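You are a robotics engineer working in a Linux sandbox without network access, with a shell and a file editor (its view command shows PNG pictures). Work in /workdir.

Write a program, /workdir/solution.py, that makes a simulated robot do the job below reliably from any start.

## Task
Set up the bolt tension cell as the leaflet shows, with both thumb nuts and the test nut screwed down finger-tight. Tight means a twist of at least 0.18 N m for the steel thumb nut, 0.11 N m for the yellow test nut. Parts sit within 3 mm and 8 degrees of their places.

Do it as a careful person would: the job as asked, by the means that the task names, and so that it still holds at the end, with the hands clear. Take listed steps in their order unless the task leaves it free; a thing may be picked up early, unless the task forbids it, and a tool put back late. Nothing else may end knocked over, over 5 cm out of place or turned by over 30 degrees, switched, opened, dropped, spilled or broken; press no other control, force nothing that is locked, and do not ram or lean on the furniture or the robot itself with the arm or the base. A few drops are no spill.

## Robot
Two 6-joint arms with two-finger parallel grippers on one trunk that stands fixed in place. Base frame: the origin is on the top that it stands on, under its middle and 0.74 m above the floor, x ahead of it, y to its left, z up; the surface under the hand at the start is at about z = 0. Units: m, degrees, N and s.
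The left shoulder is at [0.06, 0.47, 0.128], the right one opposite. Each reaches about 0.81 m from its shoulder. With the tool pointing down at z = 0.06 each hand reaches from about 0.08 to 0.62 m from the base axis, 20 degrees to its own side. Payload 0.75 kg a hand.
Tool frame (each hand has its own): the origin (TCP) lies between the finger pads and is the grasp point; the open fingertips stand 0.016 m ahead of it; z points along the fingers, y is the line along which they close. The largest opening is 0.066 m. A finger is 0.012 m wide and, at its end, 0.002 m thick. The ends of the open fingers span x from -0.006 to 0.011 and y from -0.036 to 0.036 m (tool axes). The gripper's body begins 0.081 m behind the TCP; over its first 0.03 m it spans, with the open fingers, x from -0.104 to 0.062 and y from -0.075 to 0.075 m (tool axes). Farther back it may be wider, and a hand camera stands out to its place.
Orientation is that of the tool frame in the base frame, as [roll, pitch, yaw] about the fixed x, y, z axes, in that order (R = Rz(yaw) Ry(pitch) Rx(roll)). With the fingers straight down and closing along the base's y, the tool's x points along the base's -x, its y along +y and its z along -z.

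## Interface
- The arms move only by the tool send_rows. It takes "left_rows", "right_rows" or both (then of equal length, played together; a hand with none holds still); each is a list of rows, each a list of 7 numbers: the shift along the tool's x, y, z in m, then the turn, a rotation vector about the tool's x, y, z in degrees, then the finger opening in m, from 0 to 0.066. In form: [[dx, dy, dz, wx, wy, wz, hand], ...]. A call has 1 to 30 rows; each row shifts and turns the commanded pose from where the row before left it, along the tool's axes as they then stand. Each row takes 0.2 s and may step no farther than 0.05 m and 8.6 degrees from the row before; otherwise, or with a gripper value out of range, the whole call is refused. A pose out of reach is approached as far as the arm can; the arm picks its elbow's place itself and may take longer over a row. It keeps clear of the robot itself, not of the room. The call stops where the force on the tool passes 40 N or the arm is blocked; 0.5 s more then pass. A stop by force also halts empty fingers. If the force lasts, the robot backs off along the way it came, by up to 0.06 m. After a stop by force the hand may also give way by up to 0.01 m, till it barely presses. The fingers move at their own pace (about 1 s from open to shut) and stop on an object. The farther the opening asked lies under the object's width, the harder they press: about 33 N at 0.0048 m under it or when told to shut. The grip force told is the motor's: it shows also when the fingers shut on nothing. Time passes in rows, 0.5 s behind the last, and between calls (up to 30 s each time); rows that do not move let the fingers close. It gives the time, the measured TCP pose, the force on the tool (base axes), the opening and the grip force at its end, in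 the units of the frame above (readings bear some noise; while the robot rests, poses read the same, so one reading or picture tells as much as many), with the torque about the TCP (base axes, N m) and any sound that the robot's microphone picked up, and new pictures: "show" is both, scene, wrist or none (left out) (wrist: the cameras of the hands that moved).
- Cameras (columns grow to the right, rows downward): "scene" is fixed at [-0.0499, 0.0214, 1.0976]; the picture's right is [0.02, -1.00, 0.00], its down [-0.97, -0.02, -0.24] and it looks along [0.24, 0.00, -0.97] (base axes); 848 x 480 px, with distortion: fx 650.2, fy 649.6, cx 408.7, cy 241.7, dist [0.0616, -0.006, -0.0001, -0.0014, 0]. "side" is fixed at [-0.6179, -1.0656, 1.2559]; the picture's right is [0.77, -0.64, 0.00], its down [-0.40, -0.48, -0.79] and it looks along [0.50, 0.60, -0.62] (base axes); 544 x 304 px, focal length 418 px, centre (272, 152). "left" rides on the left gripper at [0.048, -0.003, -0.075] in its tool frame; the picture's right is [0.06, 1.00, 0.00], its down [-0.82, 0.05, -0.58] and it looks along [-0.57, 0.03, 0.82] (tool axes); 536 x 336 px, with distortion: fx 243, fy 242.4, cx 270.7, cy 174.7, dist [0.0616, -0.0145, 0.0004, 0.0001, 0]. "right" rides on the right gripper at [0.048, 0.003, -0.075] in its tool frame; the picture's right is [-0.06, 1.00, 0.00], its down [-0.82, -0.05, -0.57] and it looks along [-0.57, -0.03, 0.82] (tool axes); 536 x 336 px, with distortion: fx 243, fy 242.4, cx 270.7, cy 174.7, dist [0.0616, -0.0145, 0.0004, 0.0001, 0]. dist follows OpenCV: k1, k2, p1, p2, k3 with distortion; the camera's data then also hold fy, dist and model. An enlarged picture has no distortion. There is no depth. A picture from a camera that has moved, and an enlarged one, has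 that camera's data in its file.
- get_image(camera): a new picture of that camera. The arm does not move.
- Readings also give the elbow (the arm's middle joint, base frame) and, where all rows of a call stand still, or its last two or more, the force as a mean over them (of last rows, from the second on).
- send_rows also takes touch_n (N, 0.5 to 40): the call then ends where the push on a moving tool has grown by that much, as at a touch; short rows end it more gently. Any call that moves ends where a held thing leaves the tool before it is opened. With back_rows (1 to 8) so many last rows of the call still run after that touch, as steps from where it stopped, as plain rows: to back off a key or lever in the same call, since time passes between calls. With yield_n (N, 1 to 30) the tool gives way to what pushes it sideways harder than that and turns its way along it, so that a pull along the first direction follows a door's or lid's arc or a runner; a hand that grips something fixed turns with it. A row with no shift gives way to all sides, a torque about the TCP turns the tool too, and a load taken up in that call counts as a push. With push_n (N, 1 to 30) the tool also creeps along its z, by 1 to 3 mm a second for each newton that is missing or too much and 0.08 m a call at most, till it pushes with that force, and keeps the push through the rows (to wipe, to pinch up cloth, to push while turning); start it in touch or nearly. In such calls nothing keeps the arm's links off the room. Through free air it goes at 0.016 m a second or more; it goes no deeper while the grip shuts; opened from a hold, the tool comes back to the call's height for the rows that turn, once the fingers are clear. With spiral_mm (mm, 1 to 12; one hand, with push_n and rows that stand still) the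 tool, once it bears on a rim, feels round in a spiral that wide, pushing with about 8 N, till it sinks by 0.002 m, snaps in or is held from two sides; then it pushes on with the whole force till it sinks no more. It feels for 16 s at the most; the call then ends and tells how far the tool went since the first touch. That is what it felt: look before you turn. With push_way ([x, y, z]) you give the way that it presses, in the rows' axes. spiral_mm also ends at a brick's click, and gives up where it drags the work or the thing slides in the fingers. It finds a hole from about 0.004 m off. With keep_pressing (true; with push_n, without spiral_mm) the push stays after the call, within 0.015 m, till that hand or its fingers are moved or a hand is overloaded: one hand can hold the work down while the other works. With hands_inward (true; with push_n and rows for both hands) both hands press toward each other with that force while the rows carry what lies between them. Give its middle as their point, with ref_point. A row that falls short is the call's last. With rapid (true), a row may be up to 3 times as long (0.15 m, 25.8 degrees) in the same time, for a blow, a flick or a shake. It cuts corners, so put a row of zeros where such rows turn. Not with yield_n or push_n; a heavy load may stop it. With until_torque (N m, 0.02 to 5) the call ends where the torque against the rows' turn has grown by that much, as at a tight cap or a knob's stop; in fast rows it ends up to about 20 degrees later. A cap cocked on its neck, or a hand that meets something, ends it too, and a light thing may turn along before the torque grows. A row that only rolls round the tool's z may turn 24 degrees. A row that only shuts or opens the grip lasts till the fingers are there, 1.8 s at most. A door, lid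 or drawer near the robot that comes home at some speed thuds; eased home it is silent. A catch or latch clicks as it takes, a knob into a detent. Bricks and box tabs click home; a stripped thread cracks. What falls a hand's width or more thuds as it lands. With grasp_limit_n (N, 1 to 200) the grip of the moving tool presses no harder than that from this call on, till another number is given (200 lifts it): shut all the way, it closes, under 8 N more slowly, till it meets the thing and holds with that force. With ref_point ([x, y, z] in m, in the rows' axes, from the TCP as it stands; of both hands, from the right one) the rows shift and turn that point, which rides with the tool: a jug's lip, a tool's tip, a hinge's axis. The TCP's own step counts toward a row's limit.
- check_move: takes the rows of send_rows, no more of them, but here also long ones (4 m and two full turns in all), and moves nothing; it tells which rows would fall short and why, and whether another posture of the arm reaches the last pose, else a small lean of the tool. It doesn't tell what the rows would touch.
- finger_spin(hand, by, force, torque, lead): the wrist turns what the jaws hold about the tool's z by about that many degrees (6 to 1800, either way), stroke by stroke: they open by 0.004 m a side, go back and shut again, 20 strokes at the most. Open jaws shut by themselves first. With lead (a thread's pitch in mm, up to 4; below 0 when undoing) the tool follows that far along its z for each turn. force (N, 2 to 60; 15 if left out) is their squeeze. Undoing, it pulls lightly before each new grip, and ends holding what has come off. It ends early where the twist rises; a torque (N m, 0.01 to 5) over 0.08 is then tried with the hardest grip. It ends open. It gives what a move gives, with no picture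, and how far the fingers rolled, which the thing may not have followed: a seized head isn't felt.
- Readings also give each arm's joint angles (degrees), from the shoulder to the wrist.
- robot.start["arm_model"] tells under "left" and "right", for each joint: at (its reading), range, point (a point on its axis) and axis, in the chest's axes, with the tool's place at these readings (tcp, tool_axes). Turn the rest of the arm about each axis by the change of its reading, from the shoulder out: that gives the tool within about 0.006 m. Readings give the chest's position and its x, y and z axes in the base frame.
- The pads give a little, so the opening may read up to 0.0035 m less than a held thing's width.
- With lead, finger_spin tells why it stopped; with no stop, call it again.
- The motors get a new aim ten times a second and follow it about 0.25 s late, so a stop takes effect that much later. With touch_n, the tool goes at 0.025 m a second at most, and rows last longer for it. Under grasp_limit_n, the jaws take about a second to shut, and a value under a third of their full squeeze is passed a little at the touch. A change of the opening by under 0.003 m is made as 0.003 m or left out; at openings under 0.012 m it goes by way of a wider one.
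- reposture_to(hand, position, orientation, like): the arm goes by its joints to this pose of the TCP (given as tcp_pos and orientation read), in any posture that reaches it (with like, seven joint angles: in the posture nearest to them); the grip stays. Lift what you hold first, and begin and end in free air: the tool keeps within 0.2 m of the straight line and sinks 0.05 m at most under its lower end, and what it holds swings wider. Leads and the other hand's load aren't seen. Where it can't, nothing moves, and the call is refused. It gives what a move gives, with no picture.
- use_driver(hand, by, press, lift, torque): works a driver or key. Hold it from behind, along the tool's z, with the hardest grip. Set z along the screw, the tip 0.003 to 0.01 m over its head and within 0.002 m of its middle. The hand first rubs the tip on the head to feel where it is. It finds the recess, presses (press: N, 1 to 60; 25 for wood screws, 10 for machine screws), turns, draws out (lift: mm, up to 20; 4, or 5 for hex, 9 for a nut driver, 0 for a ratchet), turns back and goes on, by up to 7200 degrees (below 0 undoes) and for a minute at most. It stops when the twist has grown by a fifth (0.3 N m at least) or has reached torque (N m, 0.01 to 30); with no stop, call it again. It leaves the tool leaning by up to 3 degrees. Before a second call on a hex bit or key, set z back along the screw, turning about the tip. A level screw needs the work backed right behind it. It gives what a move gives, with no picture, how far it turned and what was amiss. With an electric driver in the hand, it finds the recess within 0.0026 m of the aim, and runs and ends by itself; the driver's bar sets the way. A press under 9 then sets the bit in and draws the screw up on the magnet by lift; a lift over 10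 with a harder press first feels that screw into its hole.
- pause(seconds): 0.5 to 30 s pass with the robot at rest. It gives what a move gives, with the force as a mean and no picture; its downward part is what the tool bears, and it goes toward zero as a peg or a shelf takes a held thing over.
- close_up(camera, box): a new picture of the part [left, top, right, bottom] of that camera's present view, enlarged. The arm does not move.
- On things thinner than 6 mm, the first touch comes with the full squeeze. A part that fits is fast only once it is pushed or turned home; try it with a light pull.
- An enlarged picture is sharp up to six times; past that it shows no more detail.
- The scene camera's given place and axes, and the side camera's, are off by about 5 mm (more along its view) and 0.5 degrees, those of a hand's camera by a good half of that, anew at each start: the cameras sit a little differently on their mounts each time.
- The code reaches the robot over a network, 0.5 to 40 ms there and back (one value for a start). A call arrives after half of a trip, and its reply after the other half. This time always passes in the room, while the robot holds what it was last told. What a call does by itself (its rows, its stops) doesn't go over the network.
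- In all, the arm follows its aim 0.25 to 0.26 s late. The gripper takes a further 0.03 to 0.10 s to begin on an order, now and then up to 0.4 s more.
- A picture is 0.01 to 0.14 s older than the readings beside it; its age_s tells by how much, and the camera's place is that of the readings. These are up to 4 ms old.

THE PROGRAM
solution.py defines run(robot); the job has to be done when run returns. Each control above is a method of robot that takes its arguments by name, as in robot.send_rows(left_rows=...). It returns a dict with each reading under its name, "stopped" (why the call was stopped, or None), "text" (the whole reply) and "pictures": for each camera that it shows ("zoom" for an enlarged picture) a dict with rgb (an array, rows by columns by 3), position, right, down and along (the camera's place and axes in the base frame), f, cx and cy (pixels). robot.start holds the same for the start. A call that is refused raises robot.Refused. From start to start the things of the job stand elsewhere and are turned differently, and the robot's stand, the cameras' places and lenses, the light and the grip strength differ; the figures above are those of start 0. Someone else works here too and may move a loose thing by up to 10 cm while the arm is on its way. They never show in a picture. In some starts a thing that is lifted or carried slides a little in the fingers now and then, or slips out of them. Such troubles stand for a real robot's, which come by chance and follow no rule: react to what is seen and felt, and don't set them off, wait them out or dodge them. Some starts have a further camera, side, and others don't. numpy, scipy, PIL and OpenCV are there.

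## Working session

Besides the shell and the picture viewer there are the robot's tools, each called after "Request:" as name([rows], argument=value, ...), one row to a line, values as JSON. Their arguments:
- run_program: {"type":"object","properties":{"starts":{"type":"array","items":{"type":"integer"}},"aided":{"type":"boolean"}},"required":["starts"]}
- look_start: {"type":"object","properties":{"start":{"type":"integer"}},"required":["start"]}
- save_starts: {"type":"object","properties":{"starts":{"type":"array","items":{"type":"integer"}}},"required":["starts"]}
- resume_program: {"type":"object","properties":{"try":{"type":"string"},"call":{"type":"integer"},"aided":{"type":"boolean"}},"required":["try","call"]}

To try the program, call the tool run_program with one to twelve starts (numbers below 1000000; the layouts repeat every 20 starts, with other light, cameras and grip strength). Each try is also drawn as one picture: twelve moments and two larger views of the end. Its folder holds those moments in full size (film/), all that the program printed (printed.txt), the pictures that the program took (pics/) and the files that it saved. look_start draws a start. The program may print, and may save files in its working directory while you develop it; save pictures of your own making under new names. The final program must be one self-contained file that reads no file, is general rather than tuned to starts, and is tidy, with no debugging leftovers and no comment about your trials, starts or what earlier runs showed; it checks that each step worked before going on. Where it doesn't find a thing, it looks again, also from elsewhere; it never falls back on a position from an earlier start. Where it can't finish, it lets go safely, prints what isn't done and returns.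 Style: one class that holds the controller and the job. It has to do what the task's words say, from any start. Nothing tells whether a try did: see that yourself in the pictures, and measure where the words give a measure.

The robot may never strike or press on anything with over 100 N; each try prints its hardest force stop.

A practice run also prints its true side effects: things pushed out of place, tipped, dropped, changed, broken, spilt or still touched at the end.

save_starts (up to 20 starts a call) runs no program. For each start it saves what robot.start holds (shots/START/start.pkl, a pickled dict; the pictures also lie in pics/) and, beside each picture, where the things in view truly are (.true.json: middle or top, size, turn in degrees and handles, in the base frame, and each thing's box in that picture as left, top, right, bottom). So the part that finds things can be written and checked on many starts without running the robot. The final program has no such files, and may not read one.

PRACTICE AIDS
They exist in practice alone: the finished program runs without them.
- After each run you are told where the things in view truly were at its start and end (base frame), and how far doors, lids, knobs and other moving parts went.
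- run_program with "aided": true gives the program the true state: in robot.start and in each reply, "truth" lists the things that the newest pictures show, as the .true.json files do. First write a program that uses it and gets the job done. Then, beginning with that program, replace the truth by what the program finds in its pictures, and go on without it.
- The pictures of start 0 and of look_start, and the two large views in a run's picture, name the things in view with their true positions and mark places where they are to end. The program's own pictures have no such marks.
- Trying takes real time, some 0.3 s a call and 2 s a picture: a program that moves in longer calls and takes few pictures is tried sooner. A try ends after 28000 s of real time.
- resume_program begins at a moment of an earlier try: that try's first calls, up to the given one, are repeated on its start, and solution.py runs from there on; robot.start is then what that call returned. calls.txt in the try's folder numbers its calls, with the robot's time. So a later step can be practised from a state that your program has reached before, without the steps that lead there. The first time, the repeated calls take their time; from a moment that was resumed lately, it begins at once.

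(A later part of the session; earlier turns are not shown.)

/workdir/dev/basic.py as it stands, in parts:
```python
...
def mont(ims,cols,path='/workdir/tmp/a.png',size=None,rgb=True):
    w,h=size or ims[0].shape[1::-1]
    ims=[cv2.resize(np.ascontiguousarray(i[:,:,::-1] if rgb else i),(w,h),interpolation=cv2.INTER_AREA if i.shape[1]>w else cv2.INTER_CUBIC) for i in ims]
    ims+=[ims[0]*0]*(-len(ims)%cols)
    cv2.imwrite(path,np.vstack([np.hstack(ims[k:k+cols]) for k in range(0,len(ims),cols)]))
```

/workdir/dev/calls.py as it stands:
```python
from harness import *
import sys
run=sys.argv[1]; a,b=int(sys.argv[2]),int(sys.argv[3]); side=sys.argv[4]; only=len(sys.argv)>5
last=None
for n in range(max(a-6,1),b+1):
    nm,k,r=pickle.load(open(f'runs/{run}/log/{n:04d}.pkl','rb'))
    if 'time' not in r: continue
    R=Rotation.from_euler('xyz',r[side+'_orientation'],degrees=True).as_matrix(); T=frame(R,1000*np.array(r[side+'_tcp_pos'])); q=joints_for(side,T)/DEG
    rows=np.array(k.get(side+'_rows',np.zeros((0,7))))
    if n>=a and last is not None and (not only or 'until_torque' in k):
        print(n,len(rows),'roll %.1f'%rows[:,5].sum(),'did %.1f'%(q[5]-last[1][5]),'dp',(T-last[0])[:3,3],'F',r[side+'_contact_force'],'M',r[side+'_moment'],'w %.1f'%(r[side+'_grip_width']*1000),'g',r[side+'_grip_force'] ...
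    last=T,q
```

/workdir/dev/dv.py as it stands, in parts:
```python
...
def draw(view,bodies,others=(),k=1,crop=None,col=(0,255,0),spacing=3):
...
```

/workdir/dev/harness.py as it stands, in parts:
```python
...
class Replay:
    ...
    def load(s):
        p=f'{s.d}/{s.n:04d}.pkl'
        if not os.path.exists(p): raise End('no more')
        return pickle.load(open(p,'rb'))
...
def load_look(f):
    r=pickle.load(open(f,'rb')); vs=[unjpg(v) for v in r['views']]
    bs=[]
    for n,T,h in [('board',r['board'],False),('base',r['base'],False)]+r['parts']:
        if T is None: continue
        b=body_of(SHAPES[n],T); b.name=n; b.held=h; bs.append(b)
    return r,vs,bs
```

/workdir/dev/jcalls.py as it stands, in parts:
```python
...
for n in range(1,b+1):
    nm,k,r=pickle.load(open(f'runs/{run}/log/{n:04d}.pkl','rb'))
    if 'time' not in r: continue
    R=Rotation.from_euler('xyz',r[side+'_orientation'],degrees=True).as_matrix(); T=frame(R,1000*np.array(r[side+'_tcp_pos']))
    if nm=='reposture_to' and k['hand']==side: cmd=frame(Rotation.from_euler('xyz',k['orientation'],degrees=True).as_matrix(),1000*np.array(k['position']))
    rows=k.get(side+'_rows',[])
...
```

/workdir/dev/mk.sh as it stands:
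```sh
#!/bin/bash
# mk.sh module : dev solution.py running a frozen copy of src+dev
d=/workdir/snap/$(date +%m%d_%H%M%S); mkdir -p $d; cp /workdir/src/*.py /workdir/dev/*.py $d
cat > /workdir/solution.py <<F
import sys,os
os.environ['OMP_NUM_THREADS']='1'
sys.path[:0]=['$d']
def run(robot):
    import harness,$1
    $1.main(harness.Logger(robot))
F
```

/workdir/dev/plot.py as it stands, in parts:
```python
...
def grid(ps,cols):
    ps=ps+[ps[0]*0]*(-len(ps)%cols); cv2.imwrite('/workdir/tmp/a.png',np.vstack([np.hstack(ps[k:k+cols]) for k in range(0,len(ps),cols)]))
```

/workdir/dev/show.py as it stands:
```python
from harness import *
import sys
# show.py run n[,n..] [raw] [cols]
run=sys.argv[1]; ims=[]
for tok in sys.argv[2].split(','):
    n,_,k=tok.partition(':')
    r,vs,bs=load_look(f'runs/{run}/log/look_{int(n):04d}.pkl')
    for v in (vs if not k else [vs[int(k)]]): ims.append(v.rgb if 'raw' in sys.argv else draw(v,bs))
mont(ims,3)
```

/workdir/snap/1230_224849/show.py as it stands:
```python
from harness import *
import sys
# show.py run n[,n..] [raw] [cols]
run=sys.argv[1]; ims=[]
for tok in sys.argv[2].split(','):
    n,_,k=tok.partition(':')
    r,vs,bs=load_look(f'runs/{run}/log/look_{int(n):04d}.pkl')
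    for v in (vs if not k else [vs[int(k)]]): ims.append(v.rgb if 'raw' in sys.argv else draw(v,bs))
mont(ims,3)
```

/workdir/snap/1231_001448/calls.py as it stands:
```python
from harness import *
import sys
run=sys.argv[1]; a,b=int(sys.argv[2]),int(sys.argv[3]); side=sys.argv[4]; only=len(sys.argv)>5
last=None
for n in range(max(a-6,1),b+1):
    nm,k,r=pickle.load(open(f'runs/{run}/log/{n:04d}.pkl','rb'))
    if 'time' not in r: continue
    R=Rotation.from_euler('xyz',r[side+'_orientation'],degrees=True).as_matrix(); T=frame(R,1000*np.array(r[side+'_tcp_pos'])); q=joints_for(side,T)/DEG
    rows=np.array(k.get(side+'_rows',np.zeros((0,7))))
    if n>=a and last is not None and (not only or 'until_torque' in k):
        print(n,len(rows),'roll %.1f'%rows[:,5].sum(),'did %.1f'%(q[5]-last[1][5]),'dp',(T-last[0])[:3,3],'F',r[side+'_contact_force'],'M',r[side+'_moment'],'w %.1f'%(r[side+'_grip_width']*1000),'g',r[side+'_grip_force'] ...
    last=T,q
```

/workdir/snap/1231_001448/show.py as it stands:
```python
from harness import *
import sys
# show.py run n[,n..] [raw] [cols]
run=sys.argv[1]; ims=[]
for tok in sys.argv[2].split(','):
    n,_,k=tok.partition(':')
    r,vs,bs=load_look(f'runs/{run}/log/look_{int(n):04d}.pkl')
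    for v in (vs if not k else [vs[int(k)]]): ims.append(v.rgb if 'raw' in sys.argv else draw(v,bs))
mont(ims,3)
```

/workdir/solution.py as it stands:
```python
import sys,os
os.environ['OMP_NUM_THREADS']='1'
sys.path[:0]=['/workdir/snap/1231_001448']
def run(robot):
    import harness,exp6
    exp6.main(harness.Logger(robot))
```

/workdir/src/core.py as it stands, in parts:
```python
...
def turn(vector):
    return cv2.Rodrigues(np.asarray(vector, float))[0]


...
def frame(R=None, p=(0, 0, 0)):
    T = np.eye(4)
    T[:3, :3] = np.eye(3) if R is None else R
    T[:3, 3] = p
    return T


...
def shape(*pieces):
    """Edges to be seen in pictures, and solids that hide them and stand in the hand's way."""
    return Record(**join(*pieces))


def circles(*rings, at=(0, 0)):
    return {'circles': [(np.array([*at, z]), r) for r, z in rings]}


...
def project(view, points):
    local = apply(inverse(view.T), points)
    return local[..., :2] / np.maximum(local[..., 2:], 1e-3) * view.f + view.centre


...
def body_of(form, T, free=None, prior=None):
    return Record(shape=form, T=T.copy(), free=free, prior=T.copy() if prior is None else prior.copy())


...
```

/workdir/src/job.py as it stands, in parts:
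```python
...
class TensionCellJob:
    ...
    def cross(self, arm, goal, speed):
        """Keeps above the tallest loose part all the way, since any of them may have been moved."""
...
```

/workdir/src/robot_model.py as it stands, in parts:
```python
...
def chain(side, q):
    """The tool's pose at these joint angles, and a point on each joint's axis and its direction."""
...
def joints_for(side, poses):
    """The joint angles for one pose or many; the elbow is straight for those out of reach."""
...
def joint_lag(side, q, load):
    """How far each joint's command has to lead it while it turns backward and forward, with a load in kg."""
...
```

```bash
cd /workdir && ls runs/018_start57 | head; head -5 runs/018_start57/calls.txt | cut -c1-250; wc -l runs/018_start57/calls.txt; sed -n 445,462p runs/018_start57/calls.txt | cut -c1-200; cat runs/018_start57/printed.txt | head -20; cat dev/exp4.py; grep -n "slope\|turn" runs/01[3-5]*/say.txt | head -20
```

```text
calls.txt
film
film.png
log
printed.txt
say.txt
solution.py
1 1.0 s reposture_to
2 1.8 s reposture_to
3 6.7 s send_rows
4 12.3 s send_rows
5 12.3 s get_image
611 runs/018_start57/calls.txt
445 767.9 s send_rows
446 768.8 s send_rows
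447 769.7 s send_rows
448 771.0 s send_rows
449 771.7 s send_rows
450 776.5 s send_rows
451 777.6 s send_rows
452 778.6 s send_rows
453 779.5 s send_rows
454 780.4 s send_rows
455 781.5 s send_rows
456 782.4 s send_rows
457 783.3 s send_rows
458 784.2 s send_rows
459 785.3 s send_rows
460 786.2 s send_rows
461 787.2 s send_rows
462 788.1 s send_rows
from harness import *
import exp1
def txt(r): return ' | '.join(l for l in r['text'].splitlines() if not any(k in l for k in('right_','chest','elbow','Pictures','picture')))[:700]
def main(robot):
    st=pickle.load(open('/workdir/runs/012_start3/log/0000.pkl','rb'))[2]
    now=robot.start; robot.start=st
    j=Dev(robot); j.restore('/workdir/runs/012_start3/log/state_0262.pkl')
    arm=j.arms['left']; arm.reading=None
    st0=pickle.load(open('/workdir/runs/012_start3/log/0260.pkl','rb'))[2]
    j.note(st0 if 'time' in st0 else now)
    for a in j.arms.values(): a.lag=np.zeros((2,6))
    entry=j.base.T@shift(-55,0,88.8+7.55)
    def where(tag,r=None):
        j.say(tag,difference(j.held_pose(arm),entry)[:3],'q',arm.q/DEG,'F',robot.last['left_contact_force'],robot.last['left_moment'],'w',arm.width)
        if r: j.say(txt(r))
    def roll(deg,step,press,**opt):
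        n=int(np.ceil(abs(deg)/step)); rows=[]
        base=j.lead(arm,arm.q,np.array([0,1,0,0,0,0])*(press>0))
        j.send(arm,[raised(base,-press)])
        rows=[[0,0,0,0,0,round(deg/n,2),arm.opening/1000]]*n
        r=j.note(robot.send_rows(left_rows=rows,**opt))
        arm.command=arm.reading if 'commanded pose is now' in r['text'] else arm.command@spin(Z,n*round(deg/n,2))
        return r
    roll(-160-arm.q[5]/DEG,24,0); where('back')
    j.look(arm,None,entry[:3,3],60); where('looked')
    hover=frame(j.held_pose(arm)[:3,:3],entry[:3,3]); hover[:3,:3]=turn(np.cross(hover[:3,2],Z))@hover[:3,:3]
    j.creep(arm,j.swung(arm,hover@inverse(arm.grip),3.5),apply(arm.grip,[0,0,-7.5]),.6,4,3)
    j.dip(arm,j.held_pose(arm)[2,3]-entry[2,3]+4); where('dipped')
    for k in range(10):
        r=roll(160-arm.q[5]/DEG,12,3 if k<2 else 1,until_torque=0.15); where('turned',r if r['stopped'] else None)
        if r['stopped']: break
        j.send(arm,[j.lead(arm,arm.q,0)]); j.set_fingers(arm,38); where('opened')
        roll(-160-arm.q[5]/DEG,24,0); where('back')
        j.set_fingers(arm,0); where('closed')
    for k in range(8):
        r=j.note(robot.send_rows(left_rows=[[0,0,0,0,0,1.5,0]]+[[0,0,0,0,0,0,0]]*2)); where('more',r if k==0 else None)
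    arm.command=arm.command@spin(Z,12)
    j.send(arm,[j.lead(arm,arm.q,0)]); j.set_fingers(arm,38); where('opened')
    j.release(arm)
runs/014_start3/say.txt:6:[4] time: 419.5 | left_tcp_pos: [0.3095, 0.0209, 0.114] | left_orientation: [-177.0, 2.5, 73.3] | left_contact_force: [-1.8, 2.5, 8.4] | left_moment: [0.09, -0.18, 0.01] | left_grip_width: 0.0246 | left_grip_force: 33.3 | left_joint angles: [59.4, 33.9, 0.0, 61.9, 3.9, 84.7, -47.7] | left joints allow a turn about the tool's z of: [120.0, -220.0]
runs/014_start3/say.txt:8:[5] time: 421.1 | left_tcp_pos: [0.3091, 0.0214, 0.1139] | left_orientation: [-179.9, 3.9, 25.4] | left_contact_force: [-2.6, 3.3, 10.0] | left_moment: [0.07, -0.1, 0.05] | left_grip_width: 0.0246 | left_grip_force: 33.7 | left_joint angles: [59.4, 33.7, 0.0, 62.3, 3.9, 84.4, -95.6] | left joints allow a turn about the tool's z of: [80.0, -270.0]
runs/014_start3/say.txt:10:[6] time: 422.6 | left_tcp_pos: [0.3091, 0.0219, 0.1136] | left_orientation: [177.2, 2.7, -22.7] | left_contact_force: [-1.9, 4.2, 11.8] | left_moment: [0.21, 0.01, 0.01] | left_grip_width: 0.0246 | left_grip_force: 33.0 | left_joint angles: [59.5, 33.7, 0.0, 62.4, 3.8, 84.3, -143.6] | left joints allow a turn about the tool's z of: [30.0, -320.0]
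runs/014_start3/say.txt:21:[15] time: 489.4 | left_tcp_pos: [0.3114, 0.0225, 0.1616] | left_orientation: [-179.4, 3.5, 21.9] | left_contact_force: [-2.6, 3.3, -2.2] | left_moment: [-0.07, -0.09, -0.04] | left_grip_width: 0.04 | left_grip_force: 0.1 | left_joint angles: [59.4, 34.1, 0.0, 52.5, 3.3, 94.5, -98.5] | left joints allow a turn about the tool's z of: [70.0, -270.0]
runs/015_start3/say.txt:11:[11] turned [-0.9  -0.36 -3.1 ] q [-59.47  33.72  62.45  -3.78  84.43 159.26] F [-2.9, 3.1, 3.0] [0.06, -0.16, 0.04] w 24.6
runs/015_start3/say.txt:15:[18] turned [-0.34 -0.83 -4.07] q [-59.5   33.6   62.85  -3.64  83.8  159.65] F [-2.4, 2.9, 6.6] [0.13, 0.0, 0.05] w 24.6
runs/015_start3/say.txt:19:[25] turned [-1.31 -0.   -6.25] q [-59.63  33.71  63.06  -3.46  83.85 159.52] F [-2.4, 4.8, 3.8] [0.07, -0.18, 0.05] w 24.400000000000002
runs/015_start3/say.txt:23:[32] turned [-0.66 -0.43 -6.62] q [-59.66  33.75  63.07  -3.3   83.65 159.38] F [-3.2, 5.5, -0.6] [-0.1, -0.24, 0.05] w 24.400000000000002
runs/015_start3/say.txt:27:[39] turned [-0.45 -0.89 -6.11] q [-59.72  34.    62.53  -3.14  84.1  159.48] F [-2.7, 6.2, 0.4] [-0.17, -0.14, 0.01] w 24.400000000000002
runs/015_start3/say.txt:31:[46] turned [ 0.1  -1.06 -7.48] q [-59.76  34.19  62.46  -2.96  84.04 159.23] F [0.4, 1.0, 5.6] [0.13, 0.02, 0.05] w 24.400000000000002
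runs/015_start3/say.txt:35:[53] turned [-0.25 -1.18 -7.6 ] q [ -59.74   34.13   62.6    -3.05   83.88 -139.46] F [-1.5, 3.3, 0.0] [-0.14, 0.08, -0.11] w 24.400000000000002
runs/015_start3/say.txt:36:[53] time: 509.5 | left_tcp_pos: [0.3096, 0.0212, 0.1081] | left_orientation: [177.3, -1.5, -99.9] | left_contact_force: [-1.5, 3.3, 0.0] | left_moment: [-0.14, 0.08, -0.11] | left_grip_width: 0.0244 | left_grip_force: 32.9 | left_joint angles: [59.7, 34.2, 0.0, 62.6, 3.1, 83.8, 139.4] | left joints allow a turn about the tool's z of: [310.0, -30.0] | stopped in row 3 (left hand): the torque grew by the amount asked; the commanded pose is now the measured one
runs/015_start3/say.txt:38:[54] time: 510.7 | left_tcp_pos: [0.3096, 0.0212, 0.1081] | left_orientation: [177.3, -1.5, -99.9] | left_contact_force: [0.8, -1.6, 2.7] | left_mean force: [0.85, -1.66, 0.86] | left_moment: [0.13, 0.14, 0.15] | left_grip_width: 0.0244 | left_grip_force: 32.7 | left_joint angles: [59.7, 34.2, 0.0, 62.6, 3.1, 83.8, 139.4] | left joints allow a turn about the tool's z of: [310.0, -30.0]
```

```bash
cd /workdir && cat > tmp/kreg.py <<'E'
from harness import *
import sys
rows_=[]
for run in ['017_start41','017_start44','017_start55','017_start57','017_start59']:
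  cmds={}
  for n in range(1,235):
    nm,k,r=pickle.load(open(f'runs/{run}/log/{n:04d}.pkl','rb'))
    if 'time' not in r: continue
    for side in ('left','right'):
        R=Rotation.from_euler('xyz',r[side+'_orientation'],degrees=True).as_matrix(); T=frame(R,1000*np.array(r[side+'_tcp_pos']))
        if nm=='reposture_to' and k['hand']==side: cmds[side]=frame(Rotation.from_euler('xyz',k['orientation'],degrees=True).as_matrix(),1000*np.array(k['position']))
        rows=k.get(side+'_rows',[])
        if not rows or cmds.get(side) is None: continue
        for w in rows: cmds[side]=cmds[side]@frame(turn(np.array(w[3:6])*DEG),1000*np.array(w[:3]))
        if 'commanded pose is now' in r['text']: cmds[side]=None; continue
        q=joints_for(side,T); e=(joints_for(side,cmds[side])-q)/DEG
        _,P,A=chain(side,q); F=np.array(r[side+'_contact_force']); M=np.array(r[side+'_moment'])
        tau=np.array([a@(np.cross((T[:3,3]-p)/1000,F)+M) for p,a in zip(P,A)])
        mid=joint_lag(side,q,0).mean(0)/DEG
        rows_.append((e,tau,mid,F))
e,tau,mid,F=[np.array(x) for x in zip(*rows_)]
for j in range(6):
    Xm=np.c_[tau[:,j],np.ones(len(e))]
    c=np.linalg.lstsq(Xm,e[:,j]-mid[:,j],rcond=None)[0]; res=e[:,j]-mid[:,j]-Xm@c
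    print(j,'deg/Nm',c,'res',res.std(),'tau std',tau[:,j].std(),'e std',(e-mid)[:,j].std(),np.corrcoef(tau[:,j],(e-mid)[:,j])[0,1])
import matplotlib; matplotlib.use('Agg'); import matplotlib.pyplot as plt
f,ax=plt.subplots(2,3,figsize=(14,8))
for j in range(6): ax.flat[j].plot(tau[:,j],(e-mid)[:,j],'.',ms=3)
plt.savefig('tmp/a.png',dpi=70)
E
./py tmp/kreg.py
```

```text
0 deg/Nm [-0.04 -0.  ] res 0.11992751734937768 tau std 0.24874179412054787 e std 0.12027870319117376 -0.07636104927429375
1 deg/Nm [-0.25  0.29] res 0.8355557235154788 tau std 1.5036491664500045 e std 0.9174200811514165 -0.4129211688833343
2 deg/Nm [-0.23  0.  ] res 0.3054562309530385 tau std 1.2662786641980526 e std 0.417715553994271 -0.682105104141855
3 deg/Nm [-0.12 -0.01] res 0.16020990843996263 tau std 0.11565758849643189 e std 0.16085339112091182 -0.08935802109781245
4 deg/Nm [ 0.09 -0.05] res 0.29830310919322084 tau std 0.6172004922765437 e std 0.3031822832901346 0.1786824424644745
5 deg/Nm [-2.04  0.01] res 0.21302561423577773 tau std 0.022237714016613726 e std 0.2178122952053554 -0.20849315675145005Traceback (most recent call last):
  File "/workdir/tmp/kreg.py", line 26, in <module>
    import matplotlib; matplotlib.use('Agg'); import matplotlib.pyplot as plt
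    ^^^^^^^^^^^^^^^^^
ModuleNotFoundError: No module named 'matplotlib'
```

```bash
cd /workdir && python3 -c "
import json
d=json.load(open('shots/1/pics/000_scene.true.json'))
print(json.dumps(d)[:1500])"; sed -n 1,40p dev/dv.py; grep -n "^\[44[0-9]\]\|^\[45[0-9]\]" runs/017_start57/say.txt | cut -c1-150; ./py dev/calls.py 017_start57 445 456 right | cut -c1-200
```

```text
{"time_s": 0.0, "things": [{"name": "bolt head holder", "centre": [0.211, 0.219, 0.024], "size": [0.036, 0.028, 0.024], "yaw": 20.0, "tilt": 0, "foot_top_z": [0.012, 0.036], "box": [327, 226, 345, 247]}, {"name": "yellow test bolt", "centre": [0.414, 0.097, 0.046], "size": [0.018, 0.021, 0.068], "yaw": -3.0, "tilt": 0, "foot_top_z": [0.012, 0.08]}, {"name": "load cell ring", "centre": [0.398, 0.199, 0.023], "size": [0.043, 0.043, 0.022], "yaw": 41.0, "tilt": 0, "foot_top_z": [0.012, 0.034], "box": [382, 169, 401, 190]}, {"name": "cell spacer sleeve", "centre": [0.279, 0.126, 0.031], "size": [0.018, 0.018, 0.037], "yaw": 130.0, "tilt": 0, "foot_top_z": [0.012, 0.049], "box": [384, 227, 392, 241]}, {"name": "cell spacer sleeve", "centre": [0.201, -0.148, 0.031], "size": [0.018, 0.018, 0.037], "yaw": -48.0, "tilt": 0, "foot_top_z": [0.012, 0.049], "box": [469, 323, 480, 336]}, {"name": "bearing plate", "centre": [0.365, -0.235, 0.025], "size": [0.14, 0.04, 0.01], "yaw": -90.0, "tilt": 0, "foot_top_z": [0.02, 0.03], "box": [520, 266, 583, 317]}, {"name": "brass bolt bush", "centre": [0.314, 0.341, 0.024], "size": [0.022, 0.022, 0.024], "yaw": 57.0, "tilt": 0, "foot_top_z": [0.012, 0.036], "box": [315, 169, 326, 182]}, {"name": "hardened washer", "centre": [0.27, -0.185, 0.023], "size": [0.027, 0.027, 0.004], "yaw": -90.0, "tilt": 0, "foot_top_z": [0.021, 0.025], "box": [500, 307, 511, 321]}, {"name":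 "steel thumb nut", "centre": [0.201, 0.281, 0.02], "size": [0.026, 0.026, 0.015]
from core import *
from shapes import *
from robot_model import *
import basic as B, pickle
KINDS={k.name:k for k in (HOLDER,BOLT,RING,SLEEVE,PLATE,THUMB_NUT,BUSH,WASHER,TEST_NUT)}
SHAPES={**{k:v.shape for k,v in KINDS.items()},'board':BOARD,'base':BASE}
from basic import mont
np.set_printoptions(precision=2,suppress=True,linewidth=200)
NAMES={'bolt head holder':'holder','yellow test bolt':'bolt','load cell ring':'ring','cell spacer sleeve':'sleeve','bearing plate':'plate','brass bolt bush':'bush','hardened washer':'washer','steel thumb nut':'thumb nut','yellow test nut':'test nut','tension cell base':'base','tension cell work board':'board'}
def true_bodies(tr):
    out=[]
    for t in tr:
        if t['name'] not in NAMES: continue
        n=NAMES[t['name']]; p=np.array(t['centre'])*1000
        if n in('base','board'): p[2]=0
        elif not t['tilt'] and p[2]>14: p[2]={'bolt':45.75,'sleeve':30.5,'thumb nut':19.5,'test nut':17.4}.get(n,p[2])
        b=body_of(SHAPES[n],frame(turn(Z*t['yaw']*DEG),p)); b.name=n; out.append(b)
    return out
def draw(view,bodies,others=(),k=1,crop=None,col=(0,255,0),spacing=3):
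    im=view.rgb; o=np.zeros(2)
    if crop is not None:
        c,r=crop; o=np.rint(np.array(c)-r).astype(int)
        im=cv2.warpAffine(im,np.float32([[1,0,-o[0]],[0,1,-o[1]]]),(int(2*r),int(2*r)))
    im=cv2.resize(im,None,fx=k,fy=k,interpolation=cv2.INTER_CUBIC)
    for b in bodies:
        e=visible_edges(view,b,[*bodies,*others],spacing)
        for p,s in zip(e.pixels,support(e)):
            q=np.rint((p-o+0.5)*k-0.5).astype(int)
            if 0<=q[0]<im.shape[1] and 0<=q[1]<im.shape[0]: im[q[1],q[0]]=col if s>0.3 else (255,0,0)
    return im
366:[443]   look right 0.74 2029 [ 0.11 -0.16  0.15  0.   -0.13 -0.32] [0.06 0.09 0.11 0.06 0.04 0.06]
367:[443]   inspect thumb nut 0.72 [-0.01 -0.01 -0.02 -0.03  0.04 -0.03]
368:[443]  nut [-0.29  0.71  0.4 ]
369:[443]    creep [ 0.74 -0.07 -0.1   1.53  0.74 -0.3 ] 0.96
370:[444]    creep [-0.13  0.46 -0.51  1.7   1.07  0.1 ] 0.9
371:[445]    creep [ 1.34 -0.4  -0.58  1.39  0.79 -0.2 ] 1.54
372:[446]    creep [-0.16 -0.6  -0.47  1.39  1.25  0.2 ] 0.94
373:[447]    creep [ 0.33 -0.59 -0.17  1.39  1.25  0.1 ] 0.95
374:[448]  width 24.8 26
375:[450]   twisted 169 of 170 False 0.2
376:[455]   look right 0.76 2144 [-0.06  0.41  0.02 -0.14 -0.16  0.03] [0.06 0.09 0.11 0.05 0.04 0.04]
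377:[455]   inspect thumb nut 0.76 [ 0.01  0.01  0.01  0.03 -0.03  0.01]
378:[455]  nut [-0.36  0.71  0.09]
379:[455]    creep [-0.1  -0.09  0.55  1.87  1.42 -0.89] 0.91
380:[456]    creep [-0.23  0.12  0.35  1.9   1.58  0.32] 0.93
381:[457]    creep [-0.23  0.11  0.15  1.9   1.58  0.02] 0.9
382:[458]    creep [-0.33  0.11  0.05  1.9   1.58  0.02] 0.93
383:[459]    creep [ 0.73 -0.19 -0.15  1.87  1.3   0.31] 1.1
445 2 roll -0.3 did -0.4 dp [-1.4  0.8  0.1] F [1.6, 2.1, 0.8] M [-0.11, 0.05, 0.05] w 38.8 g 0.0 
446 2 roll 0.5 did 0.5 dp [ 1.4  0.2 -0.1] F [2.4, 1.1, -0.7] M [-0.06, 0.08, 0.03] w 38.8 g 0.0 
447 2 roll -0.1 did -0.0 dp [-0.5  0.  -0.3] F [1.8, 3.2, 0.4] M [-0.05, 0.06, -0.01] w 38.8 g 0.0 
448 2 roll 0.0 did 0.0 dp [ 0.7 -0.7  0. ] F [3.5, 2.7, -0.3] M [0.01, 0.04, 0.05] w 24.8 g 24.0 
449 1 roll -0.1 did 0.0 dp [-0.1  0.   0. ] F [-2.3, -3.0, 3.0] M [0.04, -0.05, 0.01] w 24.8 g 23.6 
450 29 roll 169.9 did 168.7 dp [-0.1  0.2 -1.5] F [-0.5, -0.4, 2.6] M [-0.03, 0.15, 0.2] w 24.8 g 23.4 
451 2 roll -1.2 did 0.1 dp [0.  0.  0.1] F [-0.9, -2.5, 0.0] M [0.21, 0.02, 0.04] w 24.8 g 23.6 
452 2 roll 0.0 did -0.0 dp [0.  0.  0.2] F [-0.5, -1.5, -0.8] M [0.15, -0.05, 0.02] w 38.8 g 0.0 
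453 8 roll -181.5 did -180.7 dp [-0.1  0.   0.2] F [0.8, 0.5, 0.9] M [-0.09, 0.04, 0.01] w 38.8 g 0.1 
456 2 roll 2.1 did 1.3 dp [ 0.1 -0.2  0.2] F [-0.4, 0.8, -0.2] M [0.09, -0.01, 0.01] w 38.8 g 0.1 
```

```bash
cd /workdir && cat > dev/exp7.py <<'E'
from harness import *
def main(robot):
    st=robot.start; side='left' if st['left_grip_force']>5 else 'right'
    out=open('say.txt','a')
    def P(*a): print(*a,file=out,flush=True)
    def state(r):
        R=Rotation.from_euler('xyz',r[side+'_orientation'],degrees=True).as_matrix(); T=frame(R,1000*np.array(r[side+'_tcp_pos']))
        return T,joints_for(side,T)/DEG
    def send(rows,**o): return robot.send_rows(**{side+'_rows':rows},**o)
    def roll(d,w=0): return [0,0,0,0,0,d,w]
    here=np.array(st[side+'_tcp_pos'])
    def yaw():
        r=robot.get_image(camera=side)
        t=min([t for t in r['truth'] if 'thumb' in t['name']],key=lambda t:np.linalg.norm(np.array(t['centre'])-here))
        return t['yaw']
    def rep(tag,r): P(tag,'q %.1f'%state(r)[1][5],'M',r[side+'_moment'][2],'nut',yaw(),'p',(state(r)[0][:3,3]-1000*here),r['stopped'] or '')
    def regrip(back):
        send([roll(0,.038)]*2); n=int(abs(back)/20)+1; send([roll(-back/n,.038)]*n+[roll(0,.038)]); r=send([roll(0)]*2); rep('regrip',r)
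    rep('start',st)
    r=send([roll(6)]*29,until_torque=0.08); rep('stop',r)
    T,q=state(r)
    cmd=chain(side,q*DEG+joint_lag(side,q*DEG,0).mean(0))[0]
    r=robot.reposture_to(hand=side,position=(cmd[:3,3]/1000).tolist(),orientation=Rotation.from_matrix(cmd[:3,:3]).as_euler('xyz',degrees=True).tolist()); rep('anchored',r); P(r['text'])
    for k in range(10): rep('back',send([roll(-3)]))
    regrip(0)
    for k in range(26): rep('on',send([roll(2)]))
    for k in range(2):
        regrip(24)
        for i in range(8): rep('on3',send([roll(3)]))
    for pace,n in ((6,4),(6,4),(12,2),(12,2),(24,1),(24,1),(24,2)):
        regrip(pace*n); rep(f'flick {pace}x{n}',send([roll(pace)]*n))
    regrip(48); rep('rapid',send([roll(24),roll(0)],rapid=True))
    regrip(24)
    for k in range(12): rep('undo',send([roll(-2)]))
    send([roll(0,.038)]*2)
E
dev/mk.sh exp7
```

```text
(no output)
```

Request:
resume_program(try="017_start57", call=449, aided=true)

```text
start 57: the program ran to its end; ended at 874 s after 198 calls; force stops 0; side effects: none; picture: runs/019_start57/film.png
truly, at the start (base frame, m): bolt head holder middle [0.245, 0.255, 0.024], turned 66.0 degrees; yellow test bolt middle [0.384, -0.125, 0.046], turned -5.0 degrees; load cell ring middle [0.398, 0.219, 0.023], turned 85.0 degrees; cell spacer sleeve middle [0.29, 0.16, 0.031], turned -52.0 degrees; cell spacer sleeve middle [0.24, -0.369, 0.031], turned -149.0 degrees; bearing plate middle [0.365, -0.235, 0.025], turned -90.0 degrees; brass bolt bush middle [0.405, 0.322, 0.024], turned 116.0 degrees; hardened washer middle [0.27, -0.185, 0.023], turned -90.0 degrees; steel thumb nut middle [0.265, 0.345, 0.02], turned 16.0 degrees; steel thumb nut middle [0.217, -0.28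, 0.02], turned 51.0 degrees; yellow test nut middle [0.363, -0.382, 0.017], turned -154.0 degrees; tension cell base middle [0.31, -0.035, 0.05], turned -90.0 degrees; tension cell work board middle [0.31, -0.035, 0.013], turned -90.0 degrees; tension cell leaflet middle [0.549, -0.03, 0.133], turned -90.0 degrees
truly, at the end (base frame, m): bolt head holder middle [0.31, -0.036, 0.036], turned 90.0 degrees; yellow test bolt middle [0.311, -0.036, 0.074], turned 30.0 degrees; load cell ring middle [0.311, -0.036, 0.059], turned 58.0 degrees; cell spacer sleeve middle [0.311, 0.02, 0.053], turned -65.0 degrees; cell spacer sleeve middle [0.31, -0.091, 0.053], turned -118.0 degrees; bearing plate middle [0.31, -0.036, 0.076], turned -90.0 degrees; brass bolt bush middle [0.405, 0.322, 0.024], turned 116.0 degrees; hardened washer middle [0.27, -0.185, 0.023], turned -90.0 degrees; steel thumb nut middle [0.311, 0.02, 0.089], turned 6.0 degrees; steel thumb nut middle [0.31, -0.09, 0.089], turned 75.0 degrees; yellow test nut middle [0.363, -0.382, 0.017], turned -154.0 degrees; tension cell base middle [0.31, -0.035, 0.05], turned -90.0 degrees; tension cell work board middle [0.31, -0.035, 0.013], turned -90.0 degrees; tension cell leaflet middle [0.549, -0.03, 0.133], turned -90.0 degrees
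```

```bash
cd /workdir; cut -c1-150 runs/019_start57/say.txt | grep -v "^left_\|^right_\|^chest"
```

```text
start q -149.8 M 0.01 nut -167.0 p [0. 0. 0.] 
stop q -37.4 M -0.17 nut 81.0 p [-0.1  0.1 -0.7] stopped in row 20 (right hand): the torque grew by the amount asked; the commanded pose is now the me
anchored q -37.5 M -0.03 nut 81.0 p [-0.1  0.1 -0.7] 
time: 777.3
back q -39.7 M -0.12 nut 83.0 p [-0.1  0.1 -0.7] 
back q -42.9 M -0.1 nut 86.0 p [-0.1  0.1 -0.7] 
back q -45.9 M -0.1 nut 89.0 p [-0.1  0.1 -0.7] 
back q -48.9 M -0.06 nut 92.0 p [-0.1  0.1 -0.7] 
back q -51.9 M -0.07 nut 95.0 p [-0.1  0.1 -0.6] 
back q -54.8 M -0.05 nut 98.0 p [-0.1  0.1 -0.6] 
back q -58.0 M -0.06 nut 101.0 p [-0.1  0.1 -0.6] 
back q -61.0 M -0.04 nut 104.0 p [-0.1  0.1 -0.6] 
back q -64.2 M -0.04 nut 107.0 p [-0.1  0.1 -0.6] 
back q -67.1 M -0.06 nut 110.0 p [-0.1  0.  -0.5] 
regrip q -67.3 M 0.0 nut 110.0 p [ 0.  -0.1 -0.4] 
on q -65.5 M 0.02 nut 108.0 p [ 0.  -0.1 -0.4] 
on q -63.7 M 0.03 nut 106.0 p [ 0.  -0.1 -0.4] 
on q -61.9 M 0.05 nut 104.0 p [ 0.  -0.1 -0.4] 
on q -59.8 M 0.02 nut 102.0 p [ 0.  -0.1 -0.4] 
on q -57.7 M -0.01 nut 100.0 p [ 0.  -0.1 -0.4] 
on q -55.8 M 0.04 nut 98.0 p [ 0.  -0.1 -0.4] 
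on q -53.8 M 0.04 nut 96.0 p [ 0.  -0.1 -0.4] 
on q -51.8 M 0.05 nut 94.0 p [ 0.  -0.1 -0.4] 
on q -49.9 M 0.08 nut 92.0 p [ 0.  -0.2 -0.4] 
on q -47.7 M 0.08 nut 90.0 p [-0.1 -0.2 -0.4] 
on q -46.0 M 0.09 nut 89.0 p [-0.1 -0.2 -0.4] 
on q -43.8 M 0.08 nut 87.0 p [-0.1 -0.2 -0.4] 
on q -41.9 M 0.12 nut 85.0 p [-0.1 -0.2 -0.4] 
on q -40.1 M 0.15 nut 83.0 p [-0.1 -0.2 -0.4] 
on q -38.1 M 0.19 nut 81.0 p [-0.1 -0.2 -0.4] 
on q -36.6 M 0.22 nut 79.0 p [-0.2 -0.2 -0.4] 
on q -34.2 M 0.21 nut 78.0 p [-0.2 -0.2 -0.4] 
on q -32.4 M 0.22 nut 78.0 p [-0.2 -0.3 -0.3] 
on q -30.2 M 0.2 nut 78.0 p [-0.2 -0.4 -0.2] 
on q -28.4 M 0.16 nut 77.0 p [-0.3 -0.2 -0.2] 
on q -26.5 M 0.16 nut 77.0 p [-0.2 -0.3 -0.2] 
on q -24.2 M 0.11 nut 77.0 p [-0.2 -0.1 -0.1] 
on q -22.2 M 0.11 nut 77.0 p [-0.2 -0.1 -0.1] 
on q -20.1 M 0.13 nut 77.0 p [-0.2  0.   0. ] 
on q -18.1 M 0.18 nut 77.0 p [-0.2  0.1  0. ] 
on q -16.7 M 0.22 nut 77.0 p [-0.2  0.1  0. ] 
regrip q -39.3 M 0.0 nut 77.0 p [-0.1  0.7  0.2] 
on3 q -37.2 M 0.23 nut 77.0 p [-0.1  0.7  0.2] 
on3 q -34.8 M 0.24 nut 76.0 p [-0.1  0.7  0.2] 
on3 q -31.5 M 0.19 nut 75.0 p [-0.1  0.6  0.2] 
on3 q -28.7 M 0.22 nut 75.0 p [-0.1  0.6  0.3] 
on3 q -25.2 M 0.18 nut 75.0 p [-0.1  0.6  0.3] 
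on3 q -22.4 M 0.18 nut 75.0 p [0.  0.5 0.3] 
on3 q -19.1 M 0.12 nut 75.0 p [0.  0.5 0.3] 
on3 q -16.3 M 0.2 nut 75.0 p [0.  0.5 0.3] 
regrip q -39.2 M 0.01 nut 75.0 p [-0.1  0.5  0.2] 
on3 q -37.4 M 0.22 nut 75.0 p [-0.1  0.5  0.2] 
on3 q -34.7 M 0.24 nut 75.0 p [-0.1  0.4  0.2] 
on3 q -31.6 M 0.23 nut 75.0 p [-0.1  0.4  0.2] 
on3 q -28.3 M 0.18 nut 75.0 p [-0.1  0.4  0.3] 
on3 q -25.6 M 0.17 nut 75.0 p [-0.1  0.4  0.3] 
on3 q -22.1 M 0.13 nut 75.0 p [-0.1  0.3  0.3] 
on3 q -19.1 M 0.14 nut 75.0 p [-0.1  0.3  0.3] 
on3 q -16.2 M 0.15 nut 75.0 p [-0.1  0.3  0.3] 
regrip q -39.2 M -0.01 nut 75.0 p [-0.2  0.   0.2] 
flick 6x4 q -16.5 M 0.18 nut 75.0 p [-0.2  0.3  0.2] 
regrip q -39.3 M 0.01 nut 75.0 p [-0.2  0.2  0.3] 
flick 6x4 q -16.6 M 0.17 nut 74.0 p [-0.3  0.   0.4] 
regrip q -39.1 M 0.01 nut 74.0 p [-0.2  0.   0.5] 
flick 12x2 q -16.4 M 0.14 nut 74.0 p [-0.2  0.2  0.5] 
regrip q -39.4 M -0.04 nut 74.0 p [-0.3  0.3  0.5] 
flick 12x2 q -16.4 M 0.17 nut 74.0 p [-0.2  0.3  0.5] 
regrip q -39.5 M -0.01 nut 74.0 p [-0.2  0.4  0.6] 
flick 24x1 q -16.6 M 0.18 nut 74.0 p [-0.2  0.3  0.6] 
regrip q -39.4 M 0.06 nut 74.0 p [-0.1  0.1  0.8] 
flick 24x1 q -16.6 M 0.17 nut 74.0 p [-0.2  0.2  0.8] 
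regrip q -63.4 M -0.04 nut 74.0 p [-0.4  0.6  0.9] 
flick 24x2 q -17.0 M 0.16 nut 73.0 p [-0.1  0.5  0.9] 
regrip q -63.3 M -0.09 nut 73.0 p [0.  0.  0.5] 
rapid q -40.2 M 0.14 nut 73.0 p [-0.1  0.   0.6] 
regrip q -63.2 M -0.02 nut 73.0 p [-0.1  0.   0.6] 
undo q -64.1 M -0.26 nut 73.0 p [0.  0.1 0.6] 
undo q -66.1 M -0.22 nut 74.0 p [0.  0.  0.6] 
undo q -68.2 M -0.26 nut 74.0 p [ 0.1 -0.2  0.6] 
undo q -70.1 M -0.22 nut 74.0 p [ 0.1 -0.2  0.6] 
undo q -72.1 M -0.19 nut 74.0 p [ 0.2 -0.2  0.6] 
undo q -74.3 M -0.18 nut 74.0 p [ 0.2 -0.2  0.6] 
undo q -76.5 M -0.16 nut 74.0 p [ 0.2 -0.2  0.6] 
undo q -78.3 M -0.17 nut 74.0 p [ 0.2 -0.2  0.6] 
undo q -80.5 M -0.15 nut 74.0 p [ 0.3 -0.4  0.6] 
undo q -82.1 M -0.2 nut 74.0 p [ 0.4 -0.4  0.6] 
undo q -84.3 M -0.22 nut 74.0 p [ 0.4 -0.4  0.6] 
undo q -86.2 M -0.21 nut 75.0 p [ 0.5 -0.4  0.6] 
```

```bash
cd /workdir; for s in 44 57; do awk '/checkpoint test nut/,/END/' runs/017_start$s/say.txt | grep -vE "look|creep|blob" | cut -c1-150 | head -70; echo; done
```

```text
[1195] == checkpoint test nut t 1945.6 cpu 296
[1195] plan test nut direct right 0.01 [ 16.81  11.56 115.24   0.    53.2   -9.16] [60.08 30.88 66.42  0.   82.7  -0.03] [310.73 -34.39 103.9 ]
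[1198]   inspect test nut 0.76 [ 0.   -0.01  0.02  0.01 -0.15 -0.01]
[1201]   inspect test nut 0.75 [ 0.   -0.   -0.   -0.03 -0.06 -0.  ]
[1203]  grasp miss [ 0.4   0.24 -0.13  0.04  0.39  0.18]
[1204]  width 17.0 18
[1207]   held 0.65 [-0.36 -0.03  0.4   0.12 -0.32  0.23]
[1211]   held 0.66 [ -6.35  -0.28   7.8    0.43 -21.42   0.05]
[1214]   held 0.59 [-0.31 -0.05  0.6   0.73  0.02 -0.68]
[1214] !! recover  None
[1214] == checkpoint recover t 1979.5 cpu 302
[1218]   held 0.66 [-0.12  0.06  0.16  0.01  0.3   0.44]
[1225]   inspect test nut 0.01 [-4.81 -0.97  0.5  -0.22  3.1   1.88]
[1225] !! recover  None
[1225] == checkpoint recover t 1996.0 cpu 304
[1231] board [315.33 -33.01   0.  ] (0.7346147977645889, 789)
[1232]  found test nut [ 305.39 -239.61   17.4 ] 0 0.82
[1232] plan test nut direct right 0.02 [ 43.19   8.15 120.23  -0.    51.62  14.91] [60.08 30.88 66.42  0.   82.7  -0.03] [310.73 -34.39 103.9 ]
[1235]   inspect test nut 0.67 [ 0.01 -0.    0.03  0.01 -0.23 -0.03]
[1238]   inspect test nut 0.67 [ 0.02 -0.   -0.01 -0.04 -0.15 -0.03]
[1239]  grasp miss [-0.53  0.09  0.2   0.13  0.05 -0.13]
[1240]  width 17.0 18
[1243]   held 0.65 [-0.1  -0.04 -0.03  0.08 -0.56 -0.08]
[1247]   held 0.64 [ -6.54  -0.25   8.19   0.16 -21.66   0.18]
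[1250]   held 0.58 [-0.39 -0.06  0.78  0.65 -0.19 -0.46]
[1250] !! recover  None
[1250] == checkpoint recover t 2048.6 cpu 313
[1254]   held 0.65 [-0.2   0.05  0.25  0.4   0.59  0.44]
[1261]   inspect test nut 0.91 [ 0.02  0.04 -0.06  0.39 -0.24  0.09]
[1261]  released test nut [171.9   -7.03  18.38   0.46  -0.19  -8.55]
[1264] board [315.12 -32.99   0.  ] (0.7338466879494082, 789)
[1265]    still test nut 0.81
[1265] plan test nut direct right 0.0 [ 47.5   11.47 115.14  -0.6   53.25  -3.7 ] [60.08 30.88 66.42  0.   82.7  -0.03] [310.73 -34.39 103.9 ]
[1268]   inspect test nut 0.68 [ 0.01  0.   -0.02  0.01 -0.01  0.  ]
[1271]   inspect test nut 0.67 [ 0.    0.01 -0.01  0.   -0.02 -0.  ]
[1273]  grasp miss [-0.01 -0.47  0.26  0.18 -0.12 -0.38]
[1274]  width 17.0 18
[1277]   held 0.66 [-0.01 -0.03  0.33 -0.08  0.04  0.1 ]
[1281]   held 0.66 [ -6.41  -0.27   7.88   0.21 -22.1    0.38]
[1284]   held 0.58 [-0.35 -0.07  0.69  0.86 -0.21 -0.49]
[1284] !! recover  None
[1284] == checkpoint recover t 2114.0 cpu 322
[1288]   held 0.65 [-0.23  0.05  0.34  0.34  0.74  0.25]
[1295]   inspect test nut 0.9 [ 0.01  0.03 -0.05  0.33 -0.12  0.06]
[1295]  released test nut [173.92  -8.57  18.15   0.47  -0.71 162.18]
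[1298] board [315.23 -32.76   0.  ] (0.731817930624091, 789)
[1299]    still test nut 0.82
[1299] plan test nut direct right 0.01 [ 47.31  10.87 116.09  -0.29  52.49   5.21] [60.08 30.88 66.42 -0.   82.7  -0.03] [310.73 -34.39 103.9 ]
[1302]   inspect test nut 0.65 [ 0.01  0.01 -0.03 -0.04 -0.03  0.  ]
[1305]   inspect test nut 0.66 [ 0.    0.   -0.01 -0.01 -0.01 -0.  ]
[1308]  grasp miss [-0.02 -0.31  0.28  0.02 -0.11 -0.02]
[1309]  width 17.0 18
[1312]   held 0.65 [-0.04 -0.08  0.24  0.08 -0.04 -0.3 ]
[1316]   held 0.63 [ -6.41  -0.19   7.97  -0.19 -21.79  -0.07]
[1319]   held 0.59 [-0.31 -0.06  0.61  0.41 -0.14 -0.44]
[1319] !! recover  None
[1319] == checkpoint recover t 2180.4 cpu 332
[1323]   held 0.65 [-0.19  0.04  0.25  0.4   0.35  0.26]
[1332]   inspect test nut 0.02 [-5.15  1.9  -6.8  -0.96 -1.2   0.35]
[1332] !! recover  None
[1332] == checkpoint recover t 2198.8 cpu 334
[1338] board [315.19 -32.73   0.  ] (0.7334274445585803, 789)
[1339]  found test nut [ 307.18 -238.27   17.4 ] 0 0.83
[1339] plan test nut direct right 0.01 [ 43.15   8.49 119.73  -0.    51.77  11.  ] [60.08 30.88 66.42  0.   82.7  -0.03] [310.73 -34.39 103.9 ]
[1342]   inspect test nut 0.65 [ 0.01 -0.    0.03  0.03 -0.26 -0.07]
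[1345]   inspect test nut 0.66 [ 0.02 -0.   -0.02 -0.06 -0.2  -0.04]
[1350]  grasp miss [ 0.54  0.09 -0.13 -0.05  0.1   0.21]
[1351]  width 17.0 18
[1354]   held 0.66 [-0.18 -0.03 -0.09  0.16 -0.37 -0.26]
[1358]   held 0.64 [ -6.44  -0.22   8.09  -0.18 -21.62  -0.09]

[914] == checkpoint test nut t 1531.4 cpu 240
[914] plan test nut direct right 0.03 [ 16.83   5.19 124.37  -0.    50.44  20.61] [60.4  31.45 65.47  0.   83.09  0.17] [309.48 -30.83 103.9 ]
[917]   inspect test nut 0.79 [-0.01 -0.02  0.08 -0.31 -0.1  -0.03]
[920]   inspect test nut 0.81 [-0.   -0.02  0.02 -0.29 -0.06 -0.05]
[928]  grasp miss [ 1.67  0.24  1.04  1.16  0.32 -0.01]
[929]  width 17.0 18
[932]   held 0.73 [-0.55 -0.08  0.68  0.16 -0.3   0.22]
[936]   held 0.61 [ -5.92  -0.31   7.62   0.78 -19.16  -1.02]
[939]   held 0.56 [ 0.11 -0.08 -0.14  0.27 -0.21 -1.19]
[945]   held 0.6 [-0.03  0.02  0.09 -0.06 -0.1   0.23]
[950]   held 0.58 [ 0.01 -0.01 -0.04 -0.28 -0.15  0.08]
[950] !! recover  None
[950] == checkpoint recover t 1586.8 cpu 249
[954]   held 0.66 [ 0.06  0.03 -0.12 -0.06  0.03  0.77]
[962]   inspect test nut 0.91 [ 0.01  0.   -0.27 -0.02 -0.26  0.01]
[962]  released test nut [206.41  -5.03  17.59   1.22  -1.44 -30.78]
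[965] board [312.61 -22.22   0.  ] (0.7322892055743192, 878)
[966]    still test nut 0.79
[966] plan test nut direct right 0.02 [ 44.6    8.72 119.38  -2.21  52.54  16.51] [60.4  31.45 65.47 -0.   83.09  0.17] [309.48 -30.83 103.9 ]
[969]   inspect test nut 0.79 [ 0.01  0.   -0.03  0.03 -0.02 -0.01]
[972]   inspect test nut 0.72 [ 0.01  0.01 -0.03  0.07 -0.02  0.03]
[973]  grasp miss [ 0.35  0.29  0.27 -0.1  -0.09  0.06]
[974]  width 17.0 18
[977]   held 0.69 [-0.55 -0.03  0.68 -0.13 -0.6  -0.23]
[981]   held 0.62 [ 0.11 -0.05  1.07  0.15  3.35  0.39]
[984]   held 0.6 [ 0.02 -0.01 -0.06  0.11 -0.19 -0.11]
[987]   twisted 293 of 294 False 0.02
[993]   inspect test nut 0.81 [ 0.    0.01 -0.   -0.   -0.08 -0.01]
[993]  released test nut [   0.06   -0.69  110.14    0.53    0.69 -137.96]
[997]   inspect test nut 0.76 [ 0.03 -0.02 -0.01 -0.28 -0.45  0.11]
[1000]   inspect test nut 0.74 [ 0.02 -0.01  0.01 -0.24 -0.32  0.11]
[1000]  nut [-0.73  0.04  5.9 ]
[1003]  width 17.3 18
[1005]   twisted 299 of 300 False 0.07
[1010]   inspect test nut 0.73 [-0.01 -0.01 -0.01 -0.08  0.    0.03]
[1010]  nut [-0.69 -0.16  4.46]
[1013]  width 17.3 18
[1015]   twisted 302 of 302 False 0.02
[1020]   inspect test nut 0.73 [ 0.    0.    0.01 -0.02  0.    0.  ]
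[1020]  nut [-0.85 -0.18  3.2 ]
[1024]  width 17.3 18
[1026]   twisted 300 of 300 False 0.05
[1031]   inspect test nut 0.73 [-0.   -0.   -0.01 -0.01  0.01  0.01]
[1031]  nut [-1.15 -0.32  1.73]
[1035]  width 17.3 18
[1037]   twisted 169 of 170 False 0.03
[1042]   inspect test nut 0.8 [ 0.01 -0.    0.01 -0.03  0.01 -0.01]
[1042]  nut [-1.05 -0.14  1.05]
[1044]  width 17.3 18
[1046]   twisted 170 of 170 False 0.04
[1051]   inspect test nut 0.78 [ 0.   -0.01  0.   -0.07 -0.01  0.  ]
[1051]  nut [-1.06 -0.11  0.21]
[1056]  width 17.3 18
[1058]   twisted 170 of 170 False 0.05
[1063]   inspect test nut 0.73 [ 0.03  0.01  0.04  0.04 -0.04 -0.02]
[1063]  nut [0.28 0.04 0.02]
[1067]  width 17.3 18
[1069]   twisted 110 of 170 True -0.13
[1072]   twisted 2 of 25 True -0.06
[1077]   inspect test nut 0.79 [-0.02 -0.01 -0.01 -0.11  0.27  0.08]
[1078] END t 1807.8 cpu 276
```

```bash
cd /workdir && ./py dev/show.py 017_start44 1207,1211,1214 raw
```

```text
(no output)
```

View /workdir/tmp/a.png

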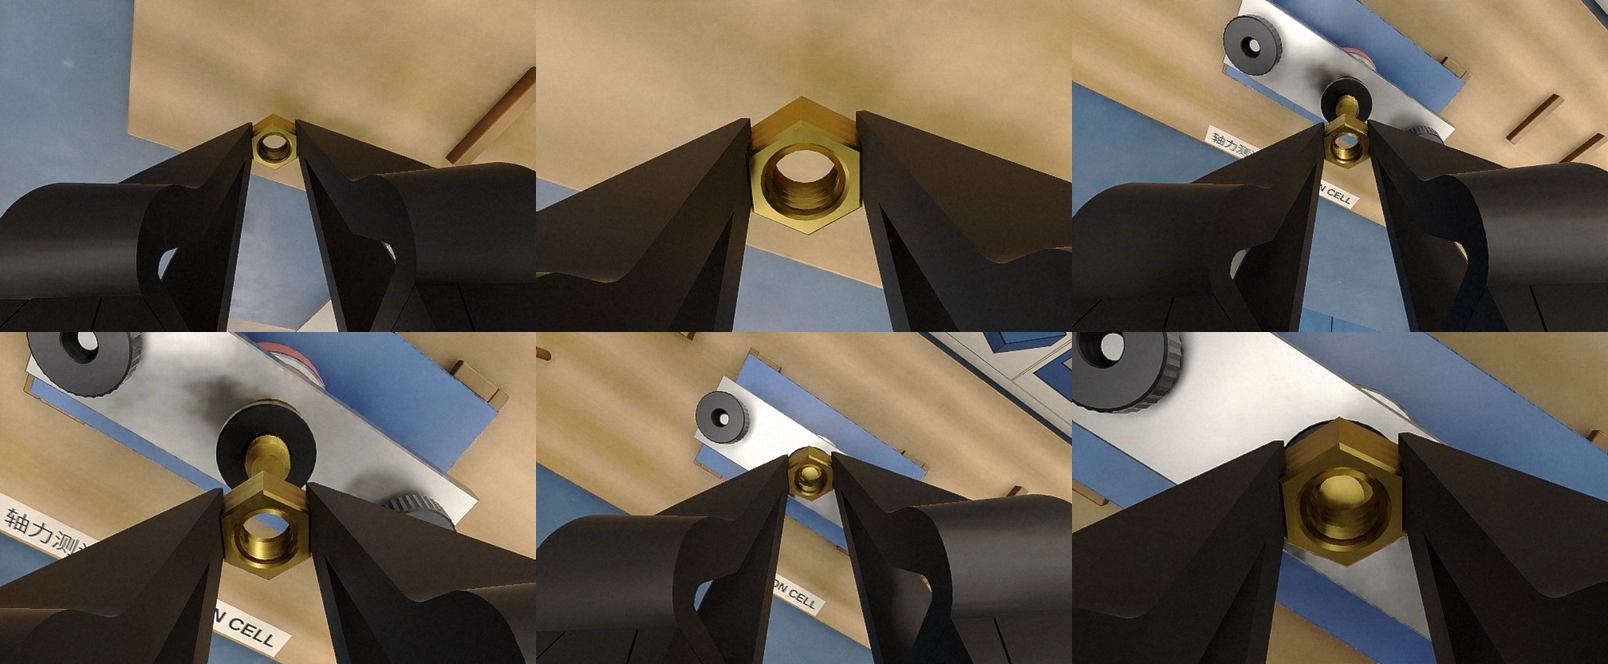

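```bash
cd /workdir && cat > tmp/t8.py <<'E'
from harness import *
ims=[]
for run,n in (('017_start44',1207),('017_start57',977),('017_start57',993)):
    r,vs,bs=load_look(f'runs/{run}/log/look_{n:04d}.pkl')
    b=[b for b in bs if b.name=='test nut'][0]; v=vs[1]
    c=project(v,b.T[:3,3])
    ims.append(draw(v,[b],k=3,crop=(c,90),spacing=1.5))
    b2=body_of(shape(circles((5.9,4.4),(5.3,-4.4))),b.T)
    ims.append(draw(v,[b2],k=3,crop=(c,90),spacing=1.5))
mont(ims[0::2]+ims[1::2],3)
E
./py tmp/t8.py
```

```text
(no output)
```

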